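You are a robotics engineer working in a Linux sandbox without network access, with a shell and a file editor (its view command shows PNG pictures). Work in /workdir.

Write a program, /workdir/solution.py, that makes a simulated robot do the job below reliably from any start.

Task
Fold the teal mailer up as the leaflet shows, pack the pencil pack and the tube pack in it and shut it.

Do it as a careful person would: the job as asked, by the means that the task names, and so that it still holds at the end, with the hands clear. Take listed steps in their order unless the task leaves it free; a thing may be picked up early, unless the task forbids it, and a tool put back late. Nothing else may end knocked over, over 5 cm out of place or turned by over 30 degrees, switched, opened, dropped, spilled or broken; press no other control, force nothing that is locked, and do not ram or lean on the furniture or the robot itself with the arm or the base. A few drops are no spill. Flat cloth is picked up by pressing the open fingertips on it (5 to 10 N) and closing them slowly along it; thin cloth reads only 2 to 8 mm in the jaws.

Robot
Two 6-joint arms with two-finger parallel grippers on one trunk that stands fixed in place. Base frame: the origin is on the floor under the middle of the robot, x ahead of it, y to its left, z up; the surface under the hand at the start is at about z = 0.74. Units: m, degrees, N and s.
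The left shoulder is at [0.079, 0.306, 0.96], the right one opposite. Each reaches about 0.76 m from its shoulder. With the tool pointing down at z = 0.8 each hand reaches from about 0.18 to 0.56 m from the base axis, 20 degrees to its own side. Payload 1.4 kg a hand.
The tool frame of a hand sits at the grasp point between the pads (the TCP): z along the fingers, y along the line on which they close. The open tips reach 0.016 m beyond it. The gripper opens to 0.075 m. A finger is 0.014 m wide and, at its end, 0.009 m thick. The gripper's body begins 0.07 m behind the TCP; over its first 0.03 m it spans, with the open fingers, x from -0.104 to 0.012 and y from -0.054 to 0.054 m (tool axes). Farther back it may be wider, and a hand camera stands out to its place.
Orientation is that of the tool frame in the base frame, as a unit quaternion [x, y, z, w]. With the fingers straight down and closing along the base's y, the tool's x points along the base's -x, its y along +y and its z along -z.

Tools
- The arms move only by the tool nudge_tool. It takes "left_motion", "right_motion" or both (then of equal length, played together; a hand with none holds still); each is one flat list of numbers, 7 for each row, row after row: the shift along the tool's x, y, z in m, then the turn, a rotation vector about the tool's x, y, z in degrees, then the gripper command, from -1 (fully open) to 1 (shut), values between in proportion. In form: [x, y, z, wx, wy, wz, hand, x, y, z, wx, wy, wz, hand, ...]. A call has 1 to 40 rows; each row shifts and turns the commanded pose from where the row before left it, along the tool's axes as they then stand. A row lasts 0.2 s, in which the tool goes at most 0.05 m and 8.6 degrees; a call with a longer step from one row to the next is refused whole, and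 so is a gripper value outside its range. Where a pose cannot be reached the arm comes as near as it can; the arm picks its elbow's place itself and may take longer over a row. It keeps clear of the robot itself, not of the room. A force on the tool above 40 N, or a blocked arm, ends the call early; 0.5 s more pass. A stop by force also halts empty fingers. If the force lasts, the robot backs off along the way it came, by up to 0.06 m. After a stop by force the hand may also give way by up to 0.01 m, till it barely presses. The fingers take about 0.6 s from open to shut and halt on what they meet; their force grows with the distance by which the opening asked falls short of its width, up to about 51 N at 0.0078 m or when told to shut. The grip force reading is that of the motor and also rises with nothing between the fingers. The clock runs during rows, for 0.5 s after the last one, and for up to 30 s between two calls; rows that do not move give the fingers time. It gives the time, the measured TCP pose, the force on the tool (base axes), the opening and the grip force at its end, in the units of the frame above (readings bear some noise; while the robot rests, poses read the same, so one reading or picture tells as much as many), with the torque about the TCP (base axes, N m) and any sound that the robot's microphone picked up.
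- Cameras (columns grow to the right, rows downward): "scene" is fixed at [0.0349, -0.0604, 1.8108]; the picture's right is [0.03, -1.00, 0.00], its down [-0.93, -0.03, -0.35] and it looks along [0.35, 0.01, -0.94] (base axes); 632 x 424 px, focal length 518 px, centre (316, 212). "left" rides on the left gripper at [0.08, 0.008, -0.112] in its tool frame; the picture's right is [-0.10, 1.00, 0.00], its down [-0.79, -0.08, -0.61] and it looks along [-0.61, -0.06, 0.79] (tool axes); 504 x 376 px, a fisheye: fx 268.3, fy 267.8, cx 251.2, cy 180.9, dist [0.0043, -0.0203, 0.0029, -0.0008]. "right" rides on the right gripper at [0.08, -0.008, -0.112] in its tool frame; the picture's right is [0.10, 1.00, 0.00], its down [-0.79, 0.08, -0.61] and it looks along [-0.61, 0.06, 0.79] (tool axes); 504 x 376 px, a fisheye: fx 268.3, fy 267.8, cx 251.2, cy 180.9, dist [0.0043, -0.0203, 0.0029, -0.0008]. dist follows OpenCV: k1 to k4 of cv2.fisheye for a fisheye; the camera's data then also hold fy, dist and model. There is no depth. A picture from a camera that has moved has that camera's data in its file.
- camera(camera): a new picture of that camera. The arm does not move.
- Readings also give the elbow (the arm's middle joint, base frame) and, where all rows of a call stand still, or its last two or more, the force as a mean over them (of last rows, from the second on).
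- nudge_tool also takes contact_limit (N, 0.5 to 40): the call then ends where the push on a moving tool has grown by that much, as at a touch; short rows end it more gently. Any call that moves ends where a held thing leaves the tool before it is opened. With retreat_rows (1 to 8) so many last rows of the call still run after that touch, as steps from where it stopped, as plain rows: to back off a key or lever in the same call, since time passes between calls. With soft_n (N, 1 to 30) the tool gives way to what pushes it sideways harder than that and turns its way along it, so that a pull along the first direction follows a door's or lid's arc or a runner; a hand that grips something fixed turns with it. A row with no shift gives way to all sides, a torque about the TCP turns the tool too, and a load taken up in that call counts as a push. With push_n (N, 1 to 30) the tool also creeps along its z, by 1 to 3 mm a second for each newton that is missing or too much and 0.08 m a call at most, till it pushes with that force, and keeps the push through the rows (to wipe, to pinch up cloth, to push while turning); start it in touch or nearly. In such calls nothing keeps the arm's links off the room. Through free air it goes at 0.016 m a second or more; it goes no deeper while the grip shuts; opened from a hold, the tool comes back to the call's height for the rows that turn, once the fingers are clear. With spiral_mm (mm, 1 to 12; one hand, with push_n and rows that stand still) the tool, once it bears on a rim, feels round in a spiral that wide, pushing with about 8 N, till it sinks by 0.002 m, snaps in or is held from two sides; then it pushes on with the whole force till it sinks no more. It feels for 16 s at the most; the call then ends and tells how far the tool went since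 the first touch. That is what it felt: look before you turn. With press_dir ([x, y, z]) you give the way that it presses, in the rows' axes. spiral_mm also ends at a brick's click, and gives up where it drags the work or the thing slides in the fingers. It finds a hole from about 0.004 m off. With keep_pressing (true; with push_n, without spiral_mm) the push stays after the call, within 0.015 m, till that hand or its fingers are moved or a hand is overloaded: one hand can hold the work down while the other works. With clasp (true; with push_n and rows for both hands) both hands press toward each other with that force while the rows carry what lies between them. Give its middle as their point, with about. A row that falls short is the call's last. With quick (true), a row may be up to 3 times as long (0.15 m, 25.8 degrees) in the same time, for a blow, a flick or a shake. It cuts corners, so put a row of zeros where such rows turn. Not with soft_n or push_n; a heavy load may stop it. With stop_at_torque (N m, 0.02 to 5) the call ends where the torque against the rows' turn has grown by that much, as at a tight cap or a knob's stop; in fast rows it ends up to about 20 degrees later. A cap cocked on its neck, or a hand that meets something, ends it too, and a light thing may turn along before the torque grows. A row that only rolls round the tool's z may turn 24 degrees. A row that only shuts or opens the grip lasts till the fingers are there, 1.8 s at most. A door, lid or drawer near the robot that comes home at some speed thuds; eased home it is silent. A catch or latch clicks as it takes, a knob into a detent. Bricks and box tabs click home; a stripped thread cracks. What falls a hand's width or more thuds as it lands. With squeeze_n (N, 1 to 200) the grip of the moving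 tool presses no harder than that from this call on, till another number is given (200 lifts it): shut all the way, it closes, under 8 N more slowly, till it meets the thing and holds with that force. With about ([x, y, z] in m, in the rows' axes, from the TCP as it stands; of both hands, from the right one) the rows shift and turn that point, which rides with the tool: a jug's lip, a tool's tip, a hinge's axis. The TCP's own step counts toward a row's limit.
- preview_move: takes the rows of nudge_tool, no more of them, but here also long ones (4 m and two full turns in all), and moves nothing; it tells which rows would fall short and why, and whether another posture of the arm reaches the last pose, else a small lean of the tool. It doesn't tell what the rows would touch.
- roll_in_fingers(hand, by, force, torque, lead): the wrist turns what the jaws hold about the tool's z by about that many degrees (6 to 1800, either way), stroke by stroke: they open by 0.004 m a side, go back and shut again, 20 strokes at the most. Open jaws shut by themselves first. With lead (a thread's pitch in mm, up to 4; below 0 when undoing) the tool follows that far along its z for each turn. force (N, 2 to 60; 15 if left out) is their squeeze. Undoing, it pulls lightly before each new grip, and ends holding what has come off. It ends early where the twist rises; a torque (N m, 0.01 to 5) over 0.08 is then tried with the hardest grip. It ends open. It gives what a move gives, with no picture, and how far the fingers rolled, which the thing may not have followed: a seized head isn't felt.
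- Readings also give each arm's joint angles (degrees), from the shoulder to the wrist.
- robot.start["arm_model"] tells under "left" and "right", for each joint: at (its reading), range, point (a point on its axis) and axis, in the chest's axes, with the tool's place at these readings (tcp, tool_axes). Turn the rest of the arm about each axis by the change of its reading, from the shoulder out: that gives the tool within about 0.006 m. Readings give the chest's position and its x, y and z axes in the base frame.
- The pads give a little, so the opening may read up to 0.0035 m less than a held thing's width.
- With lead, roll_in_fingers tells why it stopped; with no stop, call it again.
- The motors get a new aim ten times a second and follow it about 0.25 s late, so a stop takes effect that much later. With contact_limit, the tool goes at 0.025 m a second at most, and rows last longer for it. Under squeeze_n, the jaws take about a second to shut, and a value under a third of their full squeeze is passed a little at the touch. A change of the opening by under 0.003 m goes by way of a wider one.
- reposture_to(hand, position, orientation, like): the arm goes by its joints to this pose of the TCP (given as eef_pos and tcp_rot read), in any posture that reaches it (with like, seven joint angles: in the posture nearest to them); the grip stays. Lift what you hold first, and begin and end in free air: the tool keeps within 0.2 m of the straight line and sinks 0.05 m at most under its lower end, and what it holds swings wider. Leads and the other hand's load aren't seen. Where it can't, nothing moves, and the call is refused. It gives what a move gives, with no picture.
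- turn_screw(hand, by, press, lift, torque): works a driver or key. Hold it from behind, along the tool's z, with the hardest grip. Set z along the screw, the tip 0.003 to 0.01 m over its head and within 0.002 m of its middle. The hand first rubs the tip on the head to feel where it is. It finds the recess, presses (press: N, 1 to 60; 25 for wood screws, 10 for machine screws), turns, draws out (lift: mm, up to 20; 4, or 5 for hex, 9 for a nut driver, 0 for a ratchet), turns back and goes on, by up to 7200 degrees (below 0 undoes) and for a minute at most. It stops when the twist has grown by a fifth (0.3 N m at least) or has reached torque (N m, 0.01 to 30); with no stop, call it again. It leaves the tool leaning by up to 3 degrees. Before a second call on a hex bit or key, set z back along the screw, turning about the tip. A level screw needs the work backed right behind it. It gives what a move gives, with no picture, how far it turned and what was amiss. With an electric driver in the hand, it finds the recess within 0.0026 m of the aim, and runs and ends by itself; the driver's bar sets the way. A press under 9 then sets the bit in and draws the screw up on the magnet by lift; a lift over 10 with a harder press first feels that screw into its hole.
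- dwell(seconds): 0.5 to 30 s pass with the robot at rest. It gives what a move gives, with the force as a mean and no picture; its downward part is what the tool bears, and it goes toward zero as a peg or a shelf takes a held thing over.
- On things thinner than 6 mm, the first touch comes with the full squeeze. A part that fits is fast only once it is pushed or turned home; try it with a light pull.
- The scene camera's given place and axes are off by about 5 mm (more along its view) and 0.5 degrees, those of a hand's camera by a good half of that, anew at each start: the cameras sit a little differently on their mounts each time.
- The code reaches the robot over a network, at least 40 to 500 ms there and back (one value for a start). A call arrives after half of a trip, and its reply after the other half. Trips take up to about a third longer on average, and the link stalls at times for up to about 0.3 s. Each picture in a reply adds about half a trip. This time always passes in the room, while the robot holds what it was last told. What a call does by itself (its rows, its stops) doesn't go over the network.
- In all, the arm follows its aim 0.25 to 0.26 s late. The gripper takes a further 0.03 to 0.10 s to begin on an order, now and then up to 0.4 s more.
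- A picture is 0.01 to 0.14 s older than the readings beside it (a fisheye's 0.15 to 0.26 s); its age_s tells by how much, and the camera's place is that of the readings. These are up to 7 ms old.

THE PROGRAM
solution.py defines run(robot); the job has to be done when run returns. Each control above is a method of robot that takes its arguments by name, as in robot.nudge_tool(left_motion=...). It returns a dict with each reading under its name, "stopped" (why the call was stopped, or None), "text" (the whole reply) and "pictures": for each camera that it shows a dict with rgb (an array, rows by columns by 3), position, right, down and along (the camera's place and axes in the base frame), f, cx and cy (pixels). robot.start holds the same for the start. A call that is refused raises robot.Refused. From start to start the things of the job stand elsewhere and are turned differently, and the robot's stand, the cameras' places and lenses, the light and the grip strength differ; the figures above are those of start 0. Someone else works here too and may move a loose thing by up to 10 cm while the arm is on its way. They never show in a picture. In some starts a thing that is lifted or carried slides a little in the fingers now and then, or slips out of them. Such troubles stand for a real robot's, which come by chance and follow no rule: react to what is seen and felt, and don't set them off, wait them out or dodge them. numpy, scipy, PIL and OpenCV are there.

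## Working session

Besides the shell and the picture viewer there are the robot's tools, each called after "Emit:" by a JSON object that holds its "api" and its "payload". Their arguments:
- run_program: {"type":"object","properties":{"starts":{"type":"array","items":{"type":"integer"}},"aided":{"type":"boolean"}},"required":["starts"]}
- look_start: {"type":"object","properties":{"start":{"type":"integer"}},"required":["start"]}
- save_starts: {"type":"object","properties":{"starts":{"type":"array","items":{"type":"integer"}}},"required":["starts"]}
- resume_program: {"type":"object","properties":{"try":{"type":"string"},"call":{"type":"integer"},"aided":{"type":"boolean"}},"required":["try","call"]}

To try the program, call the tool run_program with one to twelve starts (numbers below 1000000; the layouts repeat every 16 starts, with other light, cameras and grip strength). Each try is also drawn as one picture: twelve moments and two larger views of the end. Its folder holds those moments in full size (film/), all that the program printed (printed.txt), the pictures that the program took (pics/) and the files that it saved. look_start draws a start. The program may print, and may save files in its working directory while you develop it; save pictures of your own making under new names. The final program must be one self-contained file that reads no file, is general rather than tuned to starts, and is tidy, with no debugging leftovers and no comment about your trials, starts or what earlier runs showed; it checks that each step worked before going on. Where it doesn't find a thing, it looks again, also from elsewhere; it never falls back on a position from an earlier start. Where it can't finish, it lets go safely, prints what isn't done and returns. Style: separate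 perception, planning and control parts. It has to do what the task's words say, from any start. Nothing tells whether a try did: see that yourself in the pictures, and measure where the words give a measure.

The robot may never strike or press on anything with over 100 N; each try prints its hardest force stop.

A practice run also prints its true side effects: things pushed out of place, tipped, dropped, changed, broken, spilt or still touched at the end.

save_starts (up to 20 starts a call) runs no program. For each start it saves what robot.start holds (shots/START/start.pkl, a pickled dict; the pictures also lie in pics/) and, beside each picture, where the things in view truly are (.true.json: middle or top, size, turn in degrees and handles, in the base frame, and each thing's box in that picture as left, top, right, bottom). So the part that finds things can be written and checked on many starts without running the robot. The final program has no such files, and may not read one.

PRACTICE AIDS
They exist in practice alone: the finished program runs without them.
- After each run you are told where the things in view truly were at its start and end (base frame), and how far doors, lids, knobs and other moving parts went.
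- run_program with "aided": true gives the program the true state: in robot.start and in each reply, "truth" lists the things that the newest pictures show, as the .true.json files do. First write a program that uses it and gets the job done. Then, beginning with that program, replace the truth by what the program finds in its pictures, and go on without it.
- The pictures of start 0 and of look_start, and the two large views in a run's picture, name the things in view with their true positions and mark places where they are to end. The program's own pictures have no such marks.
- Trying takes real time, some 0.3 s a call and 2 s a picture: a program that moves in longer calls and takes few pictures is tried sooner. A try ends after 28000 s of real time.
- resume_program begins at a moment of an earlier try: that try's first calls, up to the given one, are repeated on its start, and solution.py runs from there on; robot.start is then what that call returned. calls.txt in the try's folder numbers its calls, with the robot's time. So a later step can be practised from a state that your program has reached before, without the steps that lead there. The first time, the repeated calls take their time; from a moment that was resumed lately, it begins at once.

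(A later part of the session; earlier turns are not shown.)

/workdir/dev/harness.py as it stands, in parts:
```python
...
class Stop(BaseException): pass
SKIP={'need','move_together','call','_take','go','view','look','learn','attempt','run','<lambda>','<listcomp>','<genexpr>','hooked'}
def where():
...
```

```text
start 3: the program ran to its end; ended at 681 s after 265 calls; force stops 0; side effects: mailer left front ear is still touched; mailer right side is still touched; mailer right inner is still touched; mailer left inner is still touched; picture: runs/076_start3/film.png
truly, at the start (base frame, m): teal mailer middle [0.352, -0.003, 0.741], turned -92.0 degrees; pencil pack middle [0.392, 0.351, 0.748], turned 69.0 degrees; teal mailer inside top [0.356, -0.003, 0.743], turned -92.0 degrees; tube pack middle [0.495, -0.21, 0.748], turned 126.0 degrees; teal mailer left inner wall middle [0.357, 0.178, 0.741], turned to -0.0 degrees (shut 90.0, open 0.0); teal mailer left wall top middle [0.357, 0.147, 0.741], turned to -0.0 degrees (shut 90.0, open 0.0); teal mailer left outer wall middle [0.356, 0.114, 0.741], turned to -0.0 degrees (shut 90.0, open 0.0); teal mailer left back ear middle [0.434, 0.102, 0.741], turned to 0.0 degrees (shut 90.0, open 0.0); teal mailer left front ear middle [0.276, 0.106, 0.741], turned to -0.0 degrees (shut 90.0, open 0.0); teal mailer left lid wing middle [0.515, 0.09, 0.741], turned to 0.0 degrees (shut 90.0, open 0.0); teal mailer back wall middle [0.433, -0.006, 0.741], turned to -0.0 degrees (shut 90.0, open 0.0); teal mailer front wall middle [0.272, -0.001, 0.741], turned to 0.0 degrees (shut 90.0, open 0.0); teal mailer lid middle [0.511, -0.008, 0.741], turned to -0.0 degrees (shut 90.0, open 0.0); teal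 mailer right inner wall middle [0.347, -0.184, 0.741], turned to -0.0 degrees (shut 90.0, open 0.0); teal mailer tuck flap middle [0.587, -0.01, 0.741], turned to -0.0 degrees (shut 90.0, open 0.0); teal mailer right back ear middle [0.428, -0.113, 0.741], turned to 0.0 degrees (shut 90.0, open 0.0)
truly, at the end (base frame, m): teal mailer middle [0.427, -0.007, 0.741], turned -91.0 degrees; pencil pack middle [0.426, 0.453, 0.748], turned -1.0 degrees; teal mailer inside top [0.431, -0.007, 0.743], turned -91.0 degrees; tube pack middle [0.411, -0.363, 0.748], turned 179.0 degrees; teal mailer left front ear middle [0.4, 0.079, 0.769], turned to 90.1 degrees (shut 90.0, open 0.0); teal mailer right inner wall middle [0.425, -0.089, 0.771], turned to 90.3 degrees (shut 90.0, open 0.0); teal mailer right outer wall middle [0.425, -0.095, 0.771], turned to 89.6 degrees (shut 90.0, open 0.0); teal mailer right front ear middle [0.397, -0.091, 0.769], turned to 89.5 degrees (shut 90.0, open 0.0); teal mailer right wall top middle [0.425, -0.092, 0.8], turned to 90.1 degrees (shut 90.0, open 0.0); teal mailer left inner wall middle [0.429, 0.11, 0.755], turned to 95.8 degrees (shut 90.0, open 0.0); teal mailer left outer wall middle [0.429, 0.11, 0.747], turned to 11.1 degrees (shut 90.0, open 0.0); teal mailer left back ear middle [0.457, 0.078, 0.769], turned to 90.1 degrees (shut 90.0, open 0.0); teal mailer left wall top middle [0.43, 0.138, 0.756], turned to 81.9 degrees (shut 90.0, open 0.0); teal mailer front wall middle [0.376, -0.006, 0.77], turned to 90.8 degrees (shut 90.0, open 0.0); teal mailer back wall middle [0.478, -0.008, 0.771], turned to 91.3 degrees (shut 90.0, open 0.0); teal mailer right lid wing middle [0.508, -0.106, 0.837], turned to 0.1 degrees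 (shut 90.0, open 0.0)
truly, parts that move: teal mailer left inner wall turns from 90 (shut) to 0 (open) degrees: -0 at the start, -0 to 138.9 on the way, 95.8 at the end; teal mailer left wall top turns from 90 (shut) to 0 (open) degrees: -0 at the start, -0.7 to 108.1 on the way, 81.9 at the end; teal mailer left outer wall turns from 90 (shut) to 0 (open) degrees: -0 at the start, -0.7 to 91.1 on the way, 11.1 at the end; teal mailer left back ear turns from 90 (shut) to 0 (open) degrees: 0 at the start, -78.8 to 158.6 on the way, 90.1 at the end; teal mailer left front ear turns from 90 (shut) to 0 (open) degrees: -0 at the start, -10.3 to 170.2 on the way, 90.1 at the end; teal mailer left lid wing turns from 90 (shut) to 0 (open) degrees: 0 at the start, 0 to 0.4 on the way, 0.3 at the end; teal mailer back wall turns from 90 (shut) to 0 (open) degrees: -0 at the start, -0.1 to 163.4 on the way, 91.3 at the end; teal mailer front wall turns from 90 (shut) to 0 (open) degrees: 0 at the start, 0 to 142.5 on the way, 90.8 at the end
call 8 check_grip:1<take [352 -3 -92]  pen[452 351 748 70 0] tub[495 -210 748 126 0]
Setback while trying to stand the front wall: the pencil pack is not in the jaws
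call 195 roll_wall:17<side_wall [422 -2 -91] back=91 be+=90 be-=119 front=90 fe+=90 fe-=102 in+=93 in-=119 lid=-42* out+=90 out-=91 top+=88 top-=3 tuck=10* pen[426 453 748 -1 0] tub[411 -363 748 179 0]
Setback while trying to fold the second side wall: the side wall is not doubled up in the jaws
call 217 roll_wall:17<side_wall [423 -3 -91] back=91 be+=90 be-=90 front=91 fe+=90 fe-=90 in+=91 in-=128 lid=-42* out+=90 out-=90 top+=89 top-=39 tuck=10* pen[426 453 748 -1 0] tub[411 -363 748 179 0]
Setback while trying to fold the second side wall: the side wall is not doubled up in the jaws
call 239 roll_wall:17<side_wall [425 -6 -91] back=91* be+=90 be-=100 front=91 fe+=90 fe-=101 in+=91 in-=87 lid=-42* out+=90 out-=22 top+=90 top-=73 tuck=10* pen[426 453 748 -1 0] tub[411 -363 748 179 0]
Setback while trying to fold the second side wall: the side wall is not doubled up in the jaws
call 265 roll_wall:17<side_wall [427 -7 -91] back=91 be+=90 be-=90 front=91 fe+=90 fe-=90 in+=90 in-=96 lid=-42* out+=90 out-=11 top+=90 top-=82 tuck=10* pen[426 453 748 -1 0] tub[411 -363 748 179 0]
SETBACK the side wall is not doubled up in the jaws
END 0@0 1@4 2@82 3@117 4@168 n 265 t681 wall1483 [427 -7 -91] back=91 be+=90 be-=90 front=91 fe+=90 fe-=90 in+=90 in-=96 lid=-42* out+=90 out-=11 top+=90 top-=82 tuck=10* pen[426 453 748 -1 0] tub[411 -363 748 179 0]

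start 4: the program ran to its end; ended at 574 s after 251 calls; force stops 1, the hardest at 40 N; side effects: mailer right side is still touched; mailer right inner is still touched; mailer left roll is still touched; mailer left inner is still touched; picture: runs/076_start4/film.png
truly, at the start (base frame, m): teal mailer middle [0.532, -0.037, 0.741], turned 60.0 degrees; pencil pack middle [0.551, 0.3, 0.748], turned 153.0 degrees; teal mailer inside top [0.528, -0.036, 0.743], turned 60.0 degrees; tube pack middle [0.566, -0.289, 0.748], turned 9.0 degrees; teal mailer tuck flap middle [0.328, 0.079, 0.741], turned to -0.0 degrees (shut 90.0, open 0.0); teal mailer lid middle [0.393, 0.042, 0.741], turned to -0.0 degrees (shut 90.0, open 0.0); teal mailer right lid wing middle [0.442, 0.127, 0.741], turned to 0.0 degrees (shut 90.0, open 0.0); teal mailer left lid wing middle [0.344, -0.043, 0.741], turned to 0.0 degrees (shut 90.0, open 0.0); teal mailer back wall middle [0.462, 0.003, 0.741], turned to -0.0 degrees (shut 90.0, open 0.0); teal mailer right back ear middle [0.516, 0.095, 0.741], turned to 0.0 degrees (shut 90.0, open 0.0); teal mailer left back ear middle [0.41, -0.091, 0.741], turned to 0.0 degrees (shut 90.0, open 0.0); teal mailer right outer wall middle [0.59, 0.064, 0.741], turned to -0.0 degrees (shut 90.0, open 0.0); teal mailer right wall top middle [0.606, 0.093, 0.741], turned to -0.0 degrees (shut 90.0, open 0.0); teal mailer left outer wall middle [0.473, -0.139, 0.741], turned to -0.0 degrees (shut 90.0, open 0.0); teal mailer right inner wall middle [0.622, 0.12, 0.741], turned to -0.0 degrees (shut 90.0, open 0.0); teal mailer left wall top middle [0.457, -0.167, 0.741], turned to -0.0 degrees (shut 90.0, open 0.0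)
truly, at the end (base frame, m): teal mailer middle [0.406, 0.002, 0.741], turned -91.0 degrees; pencil pack middle [0.551, 0.3, 0.748], turned 153.0 degrees; teal mailer inside top [0.41, 0.002, 0.743], turned -91.0 degrees; tube pack middle [0.566, -0.289, 0.748], turned 9.0 degrees; teal mailer right inner wall middle [0.404, -0.08, 0.772], turned to 94.9 degrees (shut 90.0, open 0.0); teal mailer right outer wall middle [0.404, -0.086, 0.771], turned to 89.6 degrees (shut 90.0, open 0.0); teal mailer right front ear middle [0.375, -0.082, 0.769], turned to 89.4 degrees (shut 90.0, open 0.0); teal mailer left inner wall middle [0.407, 0.068, 0.797], turned to 17.4 degrees (shut 90.0, open 0.0); teal mailer right wall top middle [0.404, -0.083, 0.8], turned to 85.5 degrees (shut 90.0, open 0.0); teal mailer left wall top middle [0.408, 0.099, 0.799], turned to 89.8 degrees (shut 90.0, open 0.0); teal mailer left front ear middle [0.379, 0.088, 0.769], turned to 88.6 degrees (shut 90.0, open 0.0); teal mailer left outer wall middle [0.408, 0.097, 0.77], turned to 77.6 degrees (shut 90.0, open 0.0); teal mailer left back ear middle [0.438, 0.087, 0.77], turned to 88.0 degrees (shut 90.0, open 0.0); teal mailer front wall middle [0.355, 0.003, 0.77], turned to 90.6 degrees (shut 90.0, open 0.0); teal mailer back wall middle [0.458, 0.001, 0.771], turned to 87.7 degrees (shut 90.0, open 0.0); teal mailer left lid wing middle [0.497, 0.098, 0.835], turned to 0.2 degrees (shut 90.0, open 0.0)
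truly, parts that move: teal mailer tuck flap turns from 90 (shut) to 0 (open) degrees: -0 at the start, -0.5 to 58.4 on the way, 10 at the end; teal mailer lid turns from 90 (shut) to 0 (open) degrees: -0 at the start, -86 to 5.6 on the way, -43.2 at the end; teal mailer right lid wing turns from 90 (shut) to 0 (open) degrees: 0 at the start, 0 to 0.2 on the way, 0.1 at the end; teal mailer left lid wing turns from 90 (shut) to 0 (open) degrees: 0 at the start, 0 to 0.3 on the way, 0.2 at the end; teal mailer back wall turns from 90 (shut) to 0 (open) degrees: -0 at the start, -0.1 to 163.6 on the way, 87.7 at the end; teal mailer right back ear turns from 90 (shut) to 0 (open) degrees: 0 at the start, -78.8 to 162.4 on the way, 89.4 at the end; teal mailer left back ear turns from 90 (shut) to 0 (open) degrees: 0 at the start, -78.8 to 160.2 on the way, 88 at the end; teal mailer right outer wall turns from 90 (shut) to 0 (open) degrees: -0 at the start, -0 to 90.4 on the way, 89.6 at the end
he other arm; short by 0.014 m and 0.0 degrees)
Setback while trying to stand the front wall: the right hand fell short: row 1 (row 1: the arm would meet the other arm; short by 0.006 m and 1.0 degrees)
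Setback while trying to stand the front wall: the right hand fell short: row 1 (row 1: the arm would meet the other arm; short by 0.006 m and 0.0 degrees)
Setback while trying to stand the front wall: the right hand fell short: row 1 (row 1: the arm would meet the other arm; short by 0.006 m and 0.0 degrees)
Setback while trying to stand the front wall: the right hand fell short: row 1 (row 1: the arm would meet the other arm; short by 0.006 m and 0.0 degrees)
Setback while trying to stand the front wall: the right hand fell short: row 1 (row 1: the arm would meet the other arm; short by 0.006 m and 0.0 degrees)
Setback while trying to stand the front wall: the right hand fell short: row 1 (row 1: the arm would meet the other arm; short by 0.006 m and 0.0 degrees)
call 99 approach:4<crease_back [378 37 1] front=77 fe+=-3 fe-=-3 tuck=29* pen[551 300 748 153 0] tub[566 -289 748 9 0]
Setback while trying to stand the back wall: the right hand fell short: row 4 (row 4: the arm would meet the other arm; short by 0.021 m and 2.0 degrees)
call 204 roll_wall:14<side_wall [405 3 -89] back=88 be+=90 be-=90 front=91 fe+=90 fe-=90 in+=96 in-=50 lid=-43* out+=90 out-=90 top+=84 top-=99 tuck=10* pen[551 300 748 153 0] tub[566 -289 748 9 0]
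Setback while trying to fold the second side wall: the left hand fell short: row 10 (row 10: the arm would meet the other arm; short by 0.001 m and 3.0 degrees)
call 228 roll_wall:14<side_wall [404 3 -91] back=88 be+=89 be-=89 front=91 fe+=90 fe-=89 in+=96 in-=17 lid=-43* out+=90 out-=86 top+=85 top-=93 tuck=10* pen[551 300 748 153 0] tub[566 -289 748 9 0]
Setback while trying to fold the second side wall: the left hand fell short: row 10 (row 10: the arm would meet the other arm; short by 0.001 m and 3.0 degrees)
call 251 roll_wall:14<side_wall [406 2 -91] back=88 be+=89 be-=88 front=91 fe+=89 fe-=89 in+=95 in-=17 lid=-43* out+=90 out-=78 top+=86 top-=90 tuck=10* pen[551 300 748 153 0] tub[566 -289 748 9 0]
SETBACK the left hand fell short: row 10 (row 10: the arm would meet the other arm; short by 0.001 m and 3.0 degrees)
END 0@0 1@6 2@98 3@128 4@179 n 251 t574 wall1349 [406 2 -91] back=88 be+=89 be-=88 front=91 fe+=89 fe-=89 in+=95 in-=17 lid=-43* out+=90 out-=78 top+=86 top-=90 tuck=10* pen[551 300 748 153 0] tub[566 -289 748 9 0]

start 5: the program ran to its end; ended at 351 s after 151 calls; force stops 0; side effects: mailer front is still touched; mailer right front ear is still touched; picture: runs/076_start5/film.png
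truly, at the start (base frame, m): teal mailer middle [0.521, -0.236, 0.742], turned 157.0 degrees; pencil pack middle [0.375, 0.171, 0.748], turned 87.0 degrees; teal mailer inside top [0.519, -0.239, 0.743], turned 157.0 degrees; tube pack middle [0.605, -0.475, 0.748], turned 69.0 degrees; teal mailer right inner wall middle [0.354, -0.164, 0.742], turned to 0.0 degrees (shut 90.0, open 0.0); teal mailer right wall top middle [0.383, -0.177, 0.742], turned to 0.0 degrees (shut 90.0, open 0.0); teal mailer right front ear middle [0.453, -0.121, 0.742], turned to -0.0 degrees (shut 90.0, open 0.0); teal mailer right outer wall middle [0.413, -0.19, 0.742], turned to -0.0 degrees (shut 90.0, open 0.0); teal mailer tuck flap middle [0.428, -0.451, 0.742], turned to 0.0 degrees (shut 90.0, open 0.0); teal mailer right back ear middle [0.391, -0.266, 0.742], turned to -0.0 degrees (shut 90.0, open 0.0); teal mailer right lid wing middle [0.368, -0.344, 0.742], turned to -0.0 degrees (shut 90.0, open 0.0); teal mailer front wall middle [0.552, -0.162, 0.742], turned to 0.0 degrees (shut 90.0, open 0.0); teal mailer lid middle [0.458, -0.382, 0.742], turned to -0.1 degrees (shut 90.0, open 0.0); teal mailer back wall middle [0.489, -0.31, 0.742], turned to -0.0 degrees (shut 90.0, open 0.0); teal mailer left lid wing middle [0.548, -0.421, 0.742], turned to -0.0 degrees (shut 90.0, open 0.0)
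truly, at the end (base frame, m): teal mailer middle [0.41, -0.009, 0.742], turned -93.0 degrees; pencil pack middle [0.414, 0.357, 0.748], turned -179.0 degrees; teal mailer inside top [0.414, -0.009, 0.743], turned -93.0 degrees; tube pack middle [0.605, -0.475, 0.748], turned 69.0 degrees; teal mailer right front ear middle [0.353, -0.114, 0.769], turned to -0.0 degrees (shut 90.0, open 0.0); teal mailer front wall middle [0.358, -0.006, 0.77], turned to 90.1 degrees (shut 90.0, open 0.0); teal mailer right outer wall middle [0.404, -0.126, 0.742], turned to 0.2 degrees (shut 90.0, open 0.0); teal mailer left lid wing middle [0.505, 0.085, 0.835], turned to 0.1 degrees (shut 90.0, open 0.0); teal mailer right wall top middle [0.403, -0.159, 0.742], turned to -0.0 degrees (shut 90.0, open 0.0); teal mailer left back ear middle [0.45, 0.089, 0.77], turned to 49.7 degrees (shut 90.0, open 0.0); teal mailer back wall middle [0.463, -0.011, 0.771], turned to 87.1 degrees (shut 90.0, open 0.0); teal mailer right back ear middle [0.472, -0.114, 0.768], turned to -41.3 degrees (shut 90.0, open 0.0); teal mailer left inner wall middle [0.418, 0.172, 0.742], turned to 0.0 degrees (shut 90.0, open 0.0); teal mailer left wall top middle [0.417, 0.141, 0.742], turned to 0.0 degrees (shut 90.0, open 0.0); teal mailer right inner wall middle [0.401, -0.19, 0.742], turned to -0.0 degrees (shut 90.0, open 0.0); teal mailer left outer wall middle [0.415, 0.109, 0.742], turned to 0.2 degrees (shut 90.0, open 0.0)
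truly, parts that move: teal mailer right inner wall turns from 90 (shut) to 0 (open) degrees: 0 at the start, 0 to 0 on the way, -0 at the end; teal mailer right wall top turns from 90 (shut) to 0 (open) degrees: 0 at the start, 0 to 0 on the way, -0 at the end; teal mailer right front ear turns from 90 (shut) to 0 (open) degrees: -0 at the start, -10.4 to 3 on the way, -0 at the end; teal mailer right outer wall turns from 90 (shut) to 0 (open) degrees: -0 at the start, -0.5 to 1.1 on the way, 0.2 at the end; teal mailer tuck flap turns from 90 (shut) to 0 (open) degrees: 0 at the start, -0.2 to 61.7 on the way, 10.7 at the end; teal mailer right back ear turns from 90 (shut) to 0 (open) degrees: -0 at the start, -78.8 to 1.3 on the way, -41.3 at the end; teal mailer right lid wing turns from 90 (shut) to 0 (open) degrees: -0 at the start, -0 to 0.7 on the way, 0.6 at the end; teal mailer front wall turns from 90 (shut) to 0 (open) degrees: 0 at the start, 0 to 143.2 on the way, 90.1 at the end
call 8 check_grip:1<take [521 -236 157]  pen[454 110 748 79 0] tub[605 -475 748 69 0]
Setback while trying to stand the front wall: the pencil pack is not in the jaws
call 48 tip_up:18<pinch [466 -146 156] front=18 tuck=30* pen[414 357 748 -179 0] tub[605 -475 748 69 0]
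Setback while trying to stand the front wall: stopped in row 14 (right hand): the held thing left the tool; the commanded pose is now the measured one
call 76 approach:4<crease_back [376 -39 180] front=76 fe+=-2 fe-=-2 tuck=30* pen[414 357 748 -179 0] tub[605 -475 748 69 0]
Setback while trying to stand the back wall: the left hand fell short: row 4 (row 4: the arm would meet the other arm; short by 0.013 m and 1.0 degrees)
call 136 joints_for:2<rows [407 -9 -94] back=91 be+=-41 be-=50 front=91 fe-=87* lid=-43* tuck=10* pen[414 357 748 -179 0] tub[605 -475 748 69 0]
Setback while trying to fold the first side wall: the left hand cannot reach [0.529 0.148 0.785]
call 151 joints_for:2<rows [410 -9 -93] back=87 be+=-41 be-=50 front=90 fe-=87* lid=-43* tuck=11* pen[414 357 748 -179 0] tub[605 -475 748 69 0]
SETBACK the left hand cannot reach [0.532 0.149 0.787]
END 0@0 1@4 2@75 3@105 n 151 t350 wall751 [410 -9 -93] back=87 be+=-41 be-=50 front=90 fe-=87* lid=-43* tuck=11* pen[414 357 748 -179 0] tub[605 -475 748 69 0]

start 7: the program ran to its end; ended at 580 s after 246 calls; force stops 0; side effects: mailer front is still touched; mailer right front ear is still touched; mailer left front ear is still touched; mailer left inner is still touched; picture: runs/076_start7/film.png
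truly, at the start (base frame, m): teal mailer middle [0.317, 0.066, 0.741], turned -131.0 degrees; pencil pack middle [0.396, 0.304, 0.748], turned 31.0 degrees; teal mailer inside top [0.32, 0.063, 0.743], turned -131.0 degrees; tube pack middle [0.466, -0.244, 0.748], turned 23.0 degrees; teal mailer left front ear middle [0.329, 0.198, 0.741], turned to -0.0 degrees (shut 90.0, open 0.0); teal mailer right back ear middle [0.306, -0.067, 0.741], turned to 0.0 degrees (shut 90.0, open 0.0); teal mailer right lid wing middle [0.373, -0.113, 0.741], turned to 0.0 degrees (shut 90.0, open 0.0); teal mailer left outer wall middle [0.395, 0.154, 0.741], turned to -0.0 degrees (shut 90.0, open 0.0); teal mailer left wall top middle [0.416, 0.178, 0.741], turned to -0.0 degrees (shut 90.0, open 0.0); teal mailer left inner wall middle [0.437, 0.202, 0.741], turned to -0.0 degrees (shut 90.0, open 0.0); teal mailer right outer wall middle [0.24, -0.023, 0.741], turned to -0.0 degrees (shut 90.0, open 0.0); teal mailer back wall middle [0.378, 0.012, 0.741], turned to -0.0 degrees (shut 90.0, open 0.0); teal mailer right wall top middle [0.219, -0.047, 0.741], turned to -0.0 degrees (shut 90.0, open 0.0); teal mailer front wall middle [0.257, 0.118, 0.741], turned to 0.0 degrees (shut 90.0, open 0.0); teal mailer lid middle [0.437, -0.04, 0.741], turned to -0.0 degrees (shut 90.0, open 0.0); teal mailer right inner wall middle [0.198, -0.071, 0.741], turned to -0.0 degrees (shut 90.0, open 0.0)
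truly, at the end (base frame, m): teal mailer middle [0.384, -0.012, 0.741], turned -90.0 degrees; pencil pack middle [0.407, 0.366, 0.748], turned 0.0 degrees; teal mailer inside top [0.388, -0.012, 0.743], turned -90.0 degrees; tube pack middle [0.415, -0.463, 0.748], turned 0.0 degrees; teal mailer left front ear middle [0.356, 0.074, 0.768], turned to 87.9 degrees (shut 90.0, open 0.0); teal mailer left inner wall middle [0.384, 0.107, 0.756], turned to 119.6 degrees (shut 90.0, open 0.0); teal mailer left outer wall middle [0.384, 0.105, 0.748], turned to 12.1 degrees (shut 90.0, open 0.0); teal mailer right front ear middle [0.332, -0.12, 0.769], turned to -1.1 degrees (shut 90.0, open 0.0); teal mailer left back ear middle [0.415, 0.074, 0.77], turned to 86.9 degrees (shut 90.0, open 0.0); teal mailer left wall top middle [0.384, 0.134, 0.757], turned to 57.6 degrees (shut 90.0, open 0.0); teal mailer front wall middle [0.333, -0.012, 0.77], turned to 91.7 degrees (shut 90.0, open 0.0); teal mailer right outer wall middle [0.383, -0.13, 0.742], turned to 0.9 degrees (shut 90.0, open 0.0); teal mailer right wall top middle [0.383, -0.162, 0.742], turned to 1.3 degrees (shut 90.0, open 0.0); teal mailer back wall middle [0.437, -0.012, 0.771], turned to 87.1 degrees (shut 90.0, open 0.0); teal mailer right back ear middle [0.451, -0.114, 0.768], turned to -40.7 degrees (shut 90.0, open 0.0); teal mailer left lid wing middle [0.474, 0.085, 0.835], turned to 0.2 degrees (shut 90.0, open 0.0)
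truly, parts that move: teal mailer left front ear turns from 90 (shut) to 0 (open) degrees: -0 at the start, -11 to 170.8 on the way, 87.9 at the end; teal mailer right back ear turns from 90 (shut) to 0 (open) degrees: 0 at the start, -78.8 to 0.5 on the way, -40.7 at the end; teal mailer right lid wing turns from 90 (shut) to 0 (open) degrees: 0 at the start, 0 to 0.4 on the way, 0.3 at the end; teal mailer left outer wall turns from 90 (shut) to 0 (open) degrees: -0 at the start, -0.2 to 90.5 on the way, 12.1 at the end; teal mailer left wall top turns from 90 (shut) to 0 (open) degrees: -0 at the start, -1.9 to 75.6 on the way, 57.6 at the end; teal mailer left inner wall turns from 90 (shut) to 0 (open) degrees: -0 at the start, -0.1 to 139.4 on the way, 119.6 at the end; teal mailer right outer wall turns from 90 (shut) to 0 (open) degrees: -0 at the start, -0 to 2.9 on the way, 0.9 at the end; teal mailer back wall turns from 90 (shut) to 0 (open) degrees: -0 at the start, -0.1 to 163.4 on the way, 87.1 at the end
call 19 set_aside:2<park [317 66 -131]  pen[407 366 748 0 0] tub[467 -244 748 25 0]
Setback while trying to stand the front wall: stopped in row 3 (right hand): the held thing left the tool; the commanded pose is now the measured one
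call 74 approach:4<clamp [319 -87 -146] front=20 in-=23 pen[407 366 748 0 0] tub[415 -463 748 0 0]
Setback while trying to stand the front wall: the left hand fell short: row 15 (row 15: the arm would meet the robot's body; short by 0.007 m and 0.0 degrees)
call 192 roll_wall:17<side_wall [372 -3 -91] back=91 be+=-41 be-=90 front=90 fe-=90 in-=134 lid=-42* out-=90 top-=26 tuck=10* pen[407 366 748 0 0] tub[415 -463 748 0 0]
Setback while trying to fold the first side wall: the side wall is not doubled up in the jaws
call 214 roll_wall:17<side_wall [374 -8 -90] back=85 be+=-41 be-=104 front=91 fe-=111 in-=113 lid=-42* out-=20 top-=57 tuck=10* pen[407 366 748 0 0] tub[415 -463 748 0 0]
Setback while trying to fold the first side wall: the side wall is not doubled up in the jaws
call 246 roll_wall:17<side_wall [384 -12 -90] back=87 be+=-41 be-=87 front=92 fe-=88 in-=120 lid=-42* out-=12 top-=58 tuck=11* pen[407 366 748 0 0] tub[415 -463 748 0 0]
SETBACK the side wall is not doubled up in the jaws
END 0@0 1@4 2@101 3@146 n 246 t580 wall1296 [384 -12 -90] back=87 be+=-41 be-=87 front=92 fe-=88 in-=120 lid=-42* out-=12 top-=58 tuck=11* pen[407 366 748 0 0] tub[415 -463 748 0 0]

start 11: the program ran to its end; ended at 722 s after 301 calls; force stops 0; side effects: mailer lid is still touched; mailer flap is still touched; mailer right dust is still touched; mailer left dust is still touched; picture: runs/076_start11/film.png
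truly, at the start (base frame, m): teal mailer middle [0.42, -0.096, 0.741], turned -115.0 degrees; pencil pack middle [0.562, 0.269, 0.748], turned -137.0 degrees; teal mailer inside top [0.424, -0.098, 0.743], turned -115.0 degrees; tube pack middle [0.618, -0.369, 0.748], turned 166.0 degrees; teal mailer right inner wall middle [0.343, -0.26, 0.741], turned to -0.0 degrees (shut 90.0, open 0.0); teal mailer right wall top middle [0.356, -0.232, 0.741], turned to -0.0 degrees (shut 90.0, open 0.0); teal mailer right outer wall middle [0.37, -0.202, 0.741], turned to -0.0 degrees (shut 90.0, open 0.0); teal mailer right back ear middle [0.446, -0.227, 0.741], turned to 0.0 degrees (shut 90.0, open 0.0); teal mailer right front ear middle [0.303, -0.159, 0.741], turned to -0.0 degrees (shut 90.0, open 0.0); teal mailer right lid wing middle [0.523, -0.253, 0.741], turned to 0.0 degrees (shut 90.0, open 0.0)
truly, at the end (base frame, m): teal mailer middle [0.39, 0.016, 0.742], turned -100.0 degrees; pencil pack middle [0.389, 0.008, 0.752], turned 81.0 degrees; teal mailer inside top [0.394, 0.015, 0.743], turned -100.0 degrees; tube pack middle [0.385, 0.007, 0.769], turned -98.0 degrees; teal mailer left lid wing middle [0.454, 0.061, 0.85], turned to 172.0 degrees (shut 90.0, open 0.0); teal mailer right lid wing middle [0.43, -0.091, 0.849], turned to 0.8 degrees (shut 90.0, open 0.0); teal mailer lid middle [0.447, 0.005, 0.85], turned to 4.5 degrees (shut 90.0, open 0.0); teal mailer left inner wall middle [0.407, 0.112, 0.805], turned to 67.9 degrees (shut 90.0, open 0.0); teal mailer right wall top middle [0.375, -0.068, 0.8], turned to 79.5 degrees (shut 90.0, open 0.0); teal mailer left back ear middle [0.437, 0.097, 0.772], turned to 81.9 degrees (shut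 90.0, open 0.0); teal mailer tuck flap middle [0.448, 0.005, 0.925], turned to 1.4 degrees (shut 90.0, open 0.0); teal mailer right back ear middle [0.406, -0.074, 0.771], turned to 89.4 degrees (shut 90.0, open 0.0); teal mailer left wall top middle [0.411, 0.138, 0.792], turned to 39.7 degrees (shut 90.0, open 0.0); teal mailer right inner wall middle [0.376, -0.064, 0.773], turned to 99.6 degrees (shut 90.0, open 0.0); teal mailer right outer wall middle [0.374, -0.071, 0.771], turned to 89.6 degrees (shut 90.0, open 0.0); teal mailer left outer wall middle [0.408, 0.121, 0.765], turned to 51.8 degrees (shut 90.0, open 0.0)
truly, parts that move: teal mailer right inner wall turns from 90 (shut) to 0 (open) degrees: -0 at the start, -0 to 111.2 on the way, 99.6 at the end; teal mailer right wall top turns from 90 (shut) to 0 (open) degrees: -0 at the start, -0 to 82.5 on the way, 79.5 at the end; teal mailer right outer wall turns from 90 (shut) to 0 (open) degrees: -0 at the start, -2 to 91.3 on the way, 89.6 at the end; teal mailer right back ear turns from 90 (shut) to 0 (open) degrees: 0 at the start, -78.8 to 161.4 on the way, 89.4 at the end; teal mailer right front ear turns from 90 (shut) to 0 (open) degrees: -0 at the start, -11.6 to 166.5 on the way, 89.5 at the end; teal mailer right lid wing turns from 90 (shut) to 0 (open) degrees: 0 at the start, -0.1 to 2.3 on the way, 0.8 at the end; teal mailer front wall turns from 90 (shut) to 0 (open) degrees: 0 at the start, 0 to 143.4 on the way, 89.6 at the end; teal mailer back wall turns from 90 (shut) to 0 (open) degrees: -0 at the start, -0 to 163.4 on the way, 87.8 at the end
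call 63 tip_up:18<pinch [385 -35 -180] front=76 fe+=-4* fe-=-4* tuck=28 pen[425 355 748 179 0] tub[618 -369 748 166 0]
Setback while trying to stand the back wall: stopped in row 15 (right hand): the held thing left the tool; the commanded pose is now the measured one
call 123 joints_for:2<rows [421 -11 -94] back=91 be+=-41 be-=50 front=91 fe-=88* lid=-42* tuck=11* pen[425 355 748 179 0] tub[618 -369 748 166 0]
Setback while trying to fold the first side wall: the left hand cannot reach [0.527 0.147 0.785]
call 138 joints_for:2<rows [423 -11 -92] back=88 be+=-41 be-=50 front=91 fe-=88* lid=-42* tuck=11* pen[425 355 748 179 0] tub[618 -369 748 166 0]
Setback while trying to fold the first side wall: the left hand cannot reach [0.529 0.142 0.774]
call 153 joints_for:2<rows [428 -11 -91] back=85 be+=-41 be-=50 front=91 fe-=88* lid=-42* tuck=11* pen[425 355 748 179 0] tub[618 -369 748 166 0]
Setback while trying to fold the first side wall: the left hand cannot reach [0.53  0.145 0.774]
call 301 turn_wing:8<shut [390 16 -100] back=88* be+=89 be-=82 front=90* fe+=90* fe-=88* in+=100 in-=68 lid=4 out+=90 out-=52 top+=80 top-=40 wing-=172 pen[8 0 12 1 0]in tub[10 -3 29 2 0]in
SETBACK the left wing is not folded against the lid
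END 0@0 1@4 2@55 3@92 4@205 5@236 6@259 7@269 8@280 n 301 t722 wall1648 [390 16 -100] back=88* be+=89 be-=82 front=90* fe+=90* fe-=88* in+=100 in-=68 lid=4 out+=90 out-=52 top+=80 top-=40 wing-=172 pen[8 0 12 1 0]in tub[10 -3 29 2 0]in

start 14: the program ran to its end; ended at 494 s after 209 calls; force stops 0; side effects: mailer left roll is still touched; mailer left inner is still touched; picture: runs/076_start14/film.png
truly, at the start (base frame, m): teal mailer middle [0.467, -0.059, 0.741], turned 139.0 degrees; pencil pack middle [0.339, 0.201, 0.748], turned -173.0 degrees; teal mailer inside top [0.464, -0.063, 0.743], turned 139.0 degrees; tube pack middle [0.526, -0.356, 0.748], turned 163.0 degrees; teal mailer right inner wall middle [0.329, 0.058, 0.741], turned to -0.0 degrees (shut 90.0, open 0.0); teal mailer right wall top middle [0.353, 0.038, 0.741], turned to -0.0 degrees (shut 90.0, open 0.0); teal mailer right outer wall middle [0.377, 0.017, 0.741], turned to -0.0 degrees (shut 90.0, open 0.0); teal mailer right back ear middle [0.334, -0.05, 0.741], turned to 0.0 degrees (shut 90.0, open 0.0); teal mailer right lid wing middle [0.288, -0.117, 0.741], turned to 0.0 degrees (shut 90.0, open 0.0); teal mailer right front ear middle [0.436, 0.07, 0.741], turned to -0.0 degrees (shut 90.0, open 0.0); teal mailer back wall middle [0.414, -0.121, 0.741], turned to -0.0 degrees (shut 90.0, open 0.0); teal mailer lid middle [0.363, -0.181, 0.741], turned to -0.0 degrees (shut 90.0, open 0.0); teal mailer front wall middle [0.519, 0.001, 0.741], turned to 0.0 degrees (shut 90.0, open 0.0); teal mailer tuck flap middle [0.314, -0.238, 0.741], turned to -0.0 degrees (shut 90.0, open 0.0); teal mailer left back ear middle [0.497, -0.189, 0.741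], turned to 0.0 degrees (shut 90.0, open 0.0); teal mailer left lid wing middle [0.437, -0.245, 0.741], turned to 0.0 degrees (shut 90.0, open 0.0)
truly, at the end (base frame, m): teal mailer middle [0.426, -0.047, 0.767], turned -88.0 degrees; pencil pack middle [0.414, 0.361, 0.748], turned -180.0 degrees; teal mailer inside top [0.43, -0.046, 0.768], turned -88.0 degrees; tube pack middle [0.526, -0.356, 0.748], turned 163.0 degrees; teal mailer left inner wall middle [0.422, 0.102, 0.773], turned to 59.7 degrees (shut 90.0, open 0.0); teal mailer left wall top middle [0.422, 0.099, 0.743], turned to 29.1 degrees (shut 90.0, open 0.0); teal mailer left outer wall middle [0.423, 0.067, 0.741], turned to 16.6 degrees (shut 90.0, open 0.0); teal mailer left front ear middle [0.38, 0.051, 0.772], turned to 67.8 degrees (shut 90.0, open 0.0); teal mailer left back ear middle [0.455, 0.047, 0.77], turned to 82.0 degrees (shut 90.0, open 0.0); teal mailer right wall top middle [0.429, -0.154, 0.849], turned to 19.5 degrees (shut 90.0, open 0.0); teal mailer right outer wall middle [0.429, -0.143, 0.819], turned to 50.2 degrees (shut 90.0, open 0.0); teal mailer right front ear middle [0.386, -0.12, 0.825], turned to 87.0 degrees (shut 90.0, open 0.0); teal mailer right inner wall middle [0.429, -0.127, 0.861], turned to 76.1 degrees (shut 90.0, open 0.0); teal mailer left lid wing middle [0.514, 0.077, 0.828], turned to 0.5 degrees (shut 90.0, open 0.0); teal mailer right back ear middle [0.46, -0.121, 0.82], turned to 82.5 degrees (shut 90.0, open 0.0); teal mailer front wall middle [0.363, -0.041, 0.792], turned to 66.2 degrees (shut 90.0, open 0.0)
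truly, parts that move: teal mailer right inner wall turns from 90 (shut) to 0 (open) degrees: -0 at the start, -0 to 137.3 on the way, 76.1 at the end; teal mailer right wall top turns from 90 (shut) to 0 (open) degrees: -0 at the start, -3.6 to 34.5 on the way, 19.5 at the end; teal mailer right outer wall turns from 90 (shut) to 0 (open) degrees: -0 at the start, -0.2 to 90.6 on the way, 50.2 at the end; teal mailer right back ear turns from 90 (shut) to 0 (open) degrees: 0 at the start, -78.7 to 161.3 on the way, 82.5 at the end; teal mailer right lid wing turns from 90 (shut) to 0 (open) degrees: 0 at the start, 0 to 0.7 on the way, 0.6 at the end; teal mailer right front ear turns from 90 (shut) to 0 (open) degrees: -0 at the start, -11.4 to 171 on the way, 87 at the end; teal mailer back wall turns from 90 (shut) to 0 (open) degrees: -0 at the start, -0.1 to 163.1 on the way, 85.6 at the end; teal mailer lid turns from 90 (shut) to 0 (open) degrees: -0 at the start, -78.2 to 6.2 on the way, -40.9 at the end
call 13 check_grip:1<take [467 -59 139]  pen[425 173 748 -172 0] tub[526 -356 748 163 0]
Setback while trying to stand the front wall: the pencil pack is not in the jaws
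call 35 tip_up:18<pinch [463 -56 140] in+=16 pen[414 361 748 -180 0] tub[526 -356 748 163 0]
Setback while trying to stand the front wall: stopped in row 14 (right hand): the held thing left the tool; the commanded pose is now the measured one
call 89 tip_up:18<pinch [391 -33 -180] front=76 fe+=-3* fe-=-3* in+=22 tuck=24 pen[414 361 748 -180 0] tub[526 -356 748 163 0]
Setback while trying to stand the back wall: stopped in row 15 (right hand): the held thing left the tool; the commanded pose is now the measured one
call 196 roll_wall:17<side_wall [425 4 -88] back=92 be+=90 be-=90 front=88 fe+=90 fe-=90 in+=137 in-=117 lid=-41* out+=90 out-=90 top+=18 top-=63 tuck=10* pen[414 361 748 -180 0] tub[526 -356 748 163 0]
Setback while trying to fold the second side wall: the side wall is not doubled up in the jaws
call 209 approach:5<roll_wall [426 -47 -88]tilt17 back=86* be+=82 be-=82 front=66 fe+=87 fe-=68 in+=76 in-=60 lid=-41* out+=50 out-=17 top+=20 top-=29 tuck=10* pen[414 361 748 -180 0] tub[526 -356 748 163 0]
SETBACK the right hand's camera does not find the mailer
END 0@0 1@8 2@81 3@118 4@169 n 209 t494 wall1134 [426 -47 -88]tilt17 back=86* be+=82 be-=82 front=66 fe+=87 fe-=68 in+=76 in-=60 lid=-41* out+=50 out-=17 top+=20 top-=29 tuck=10* pen[414 361 748 -180 0] tub[526 -356 748 163 0]
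```

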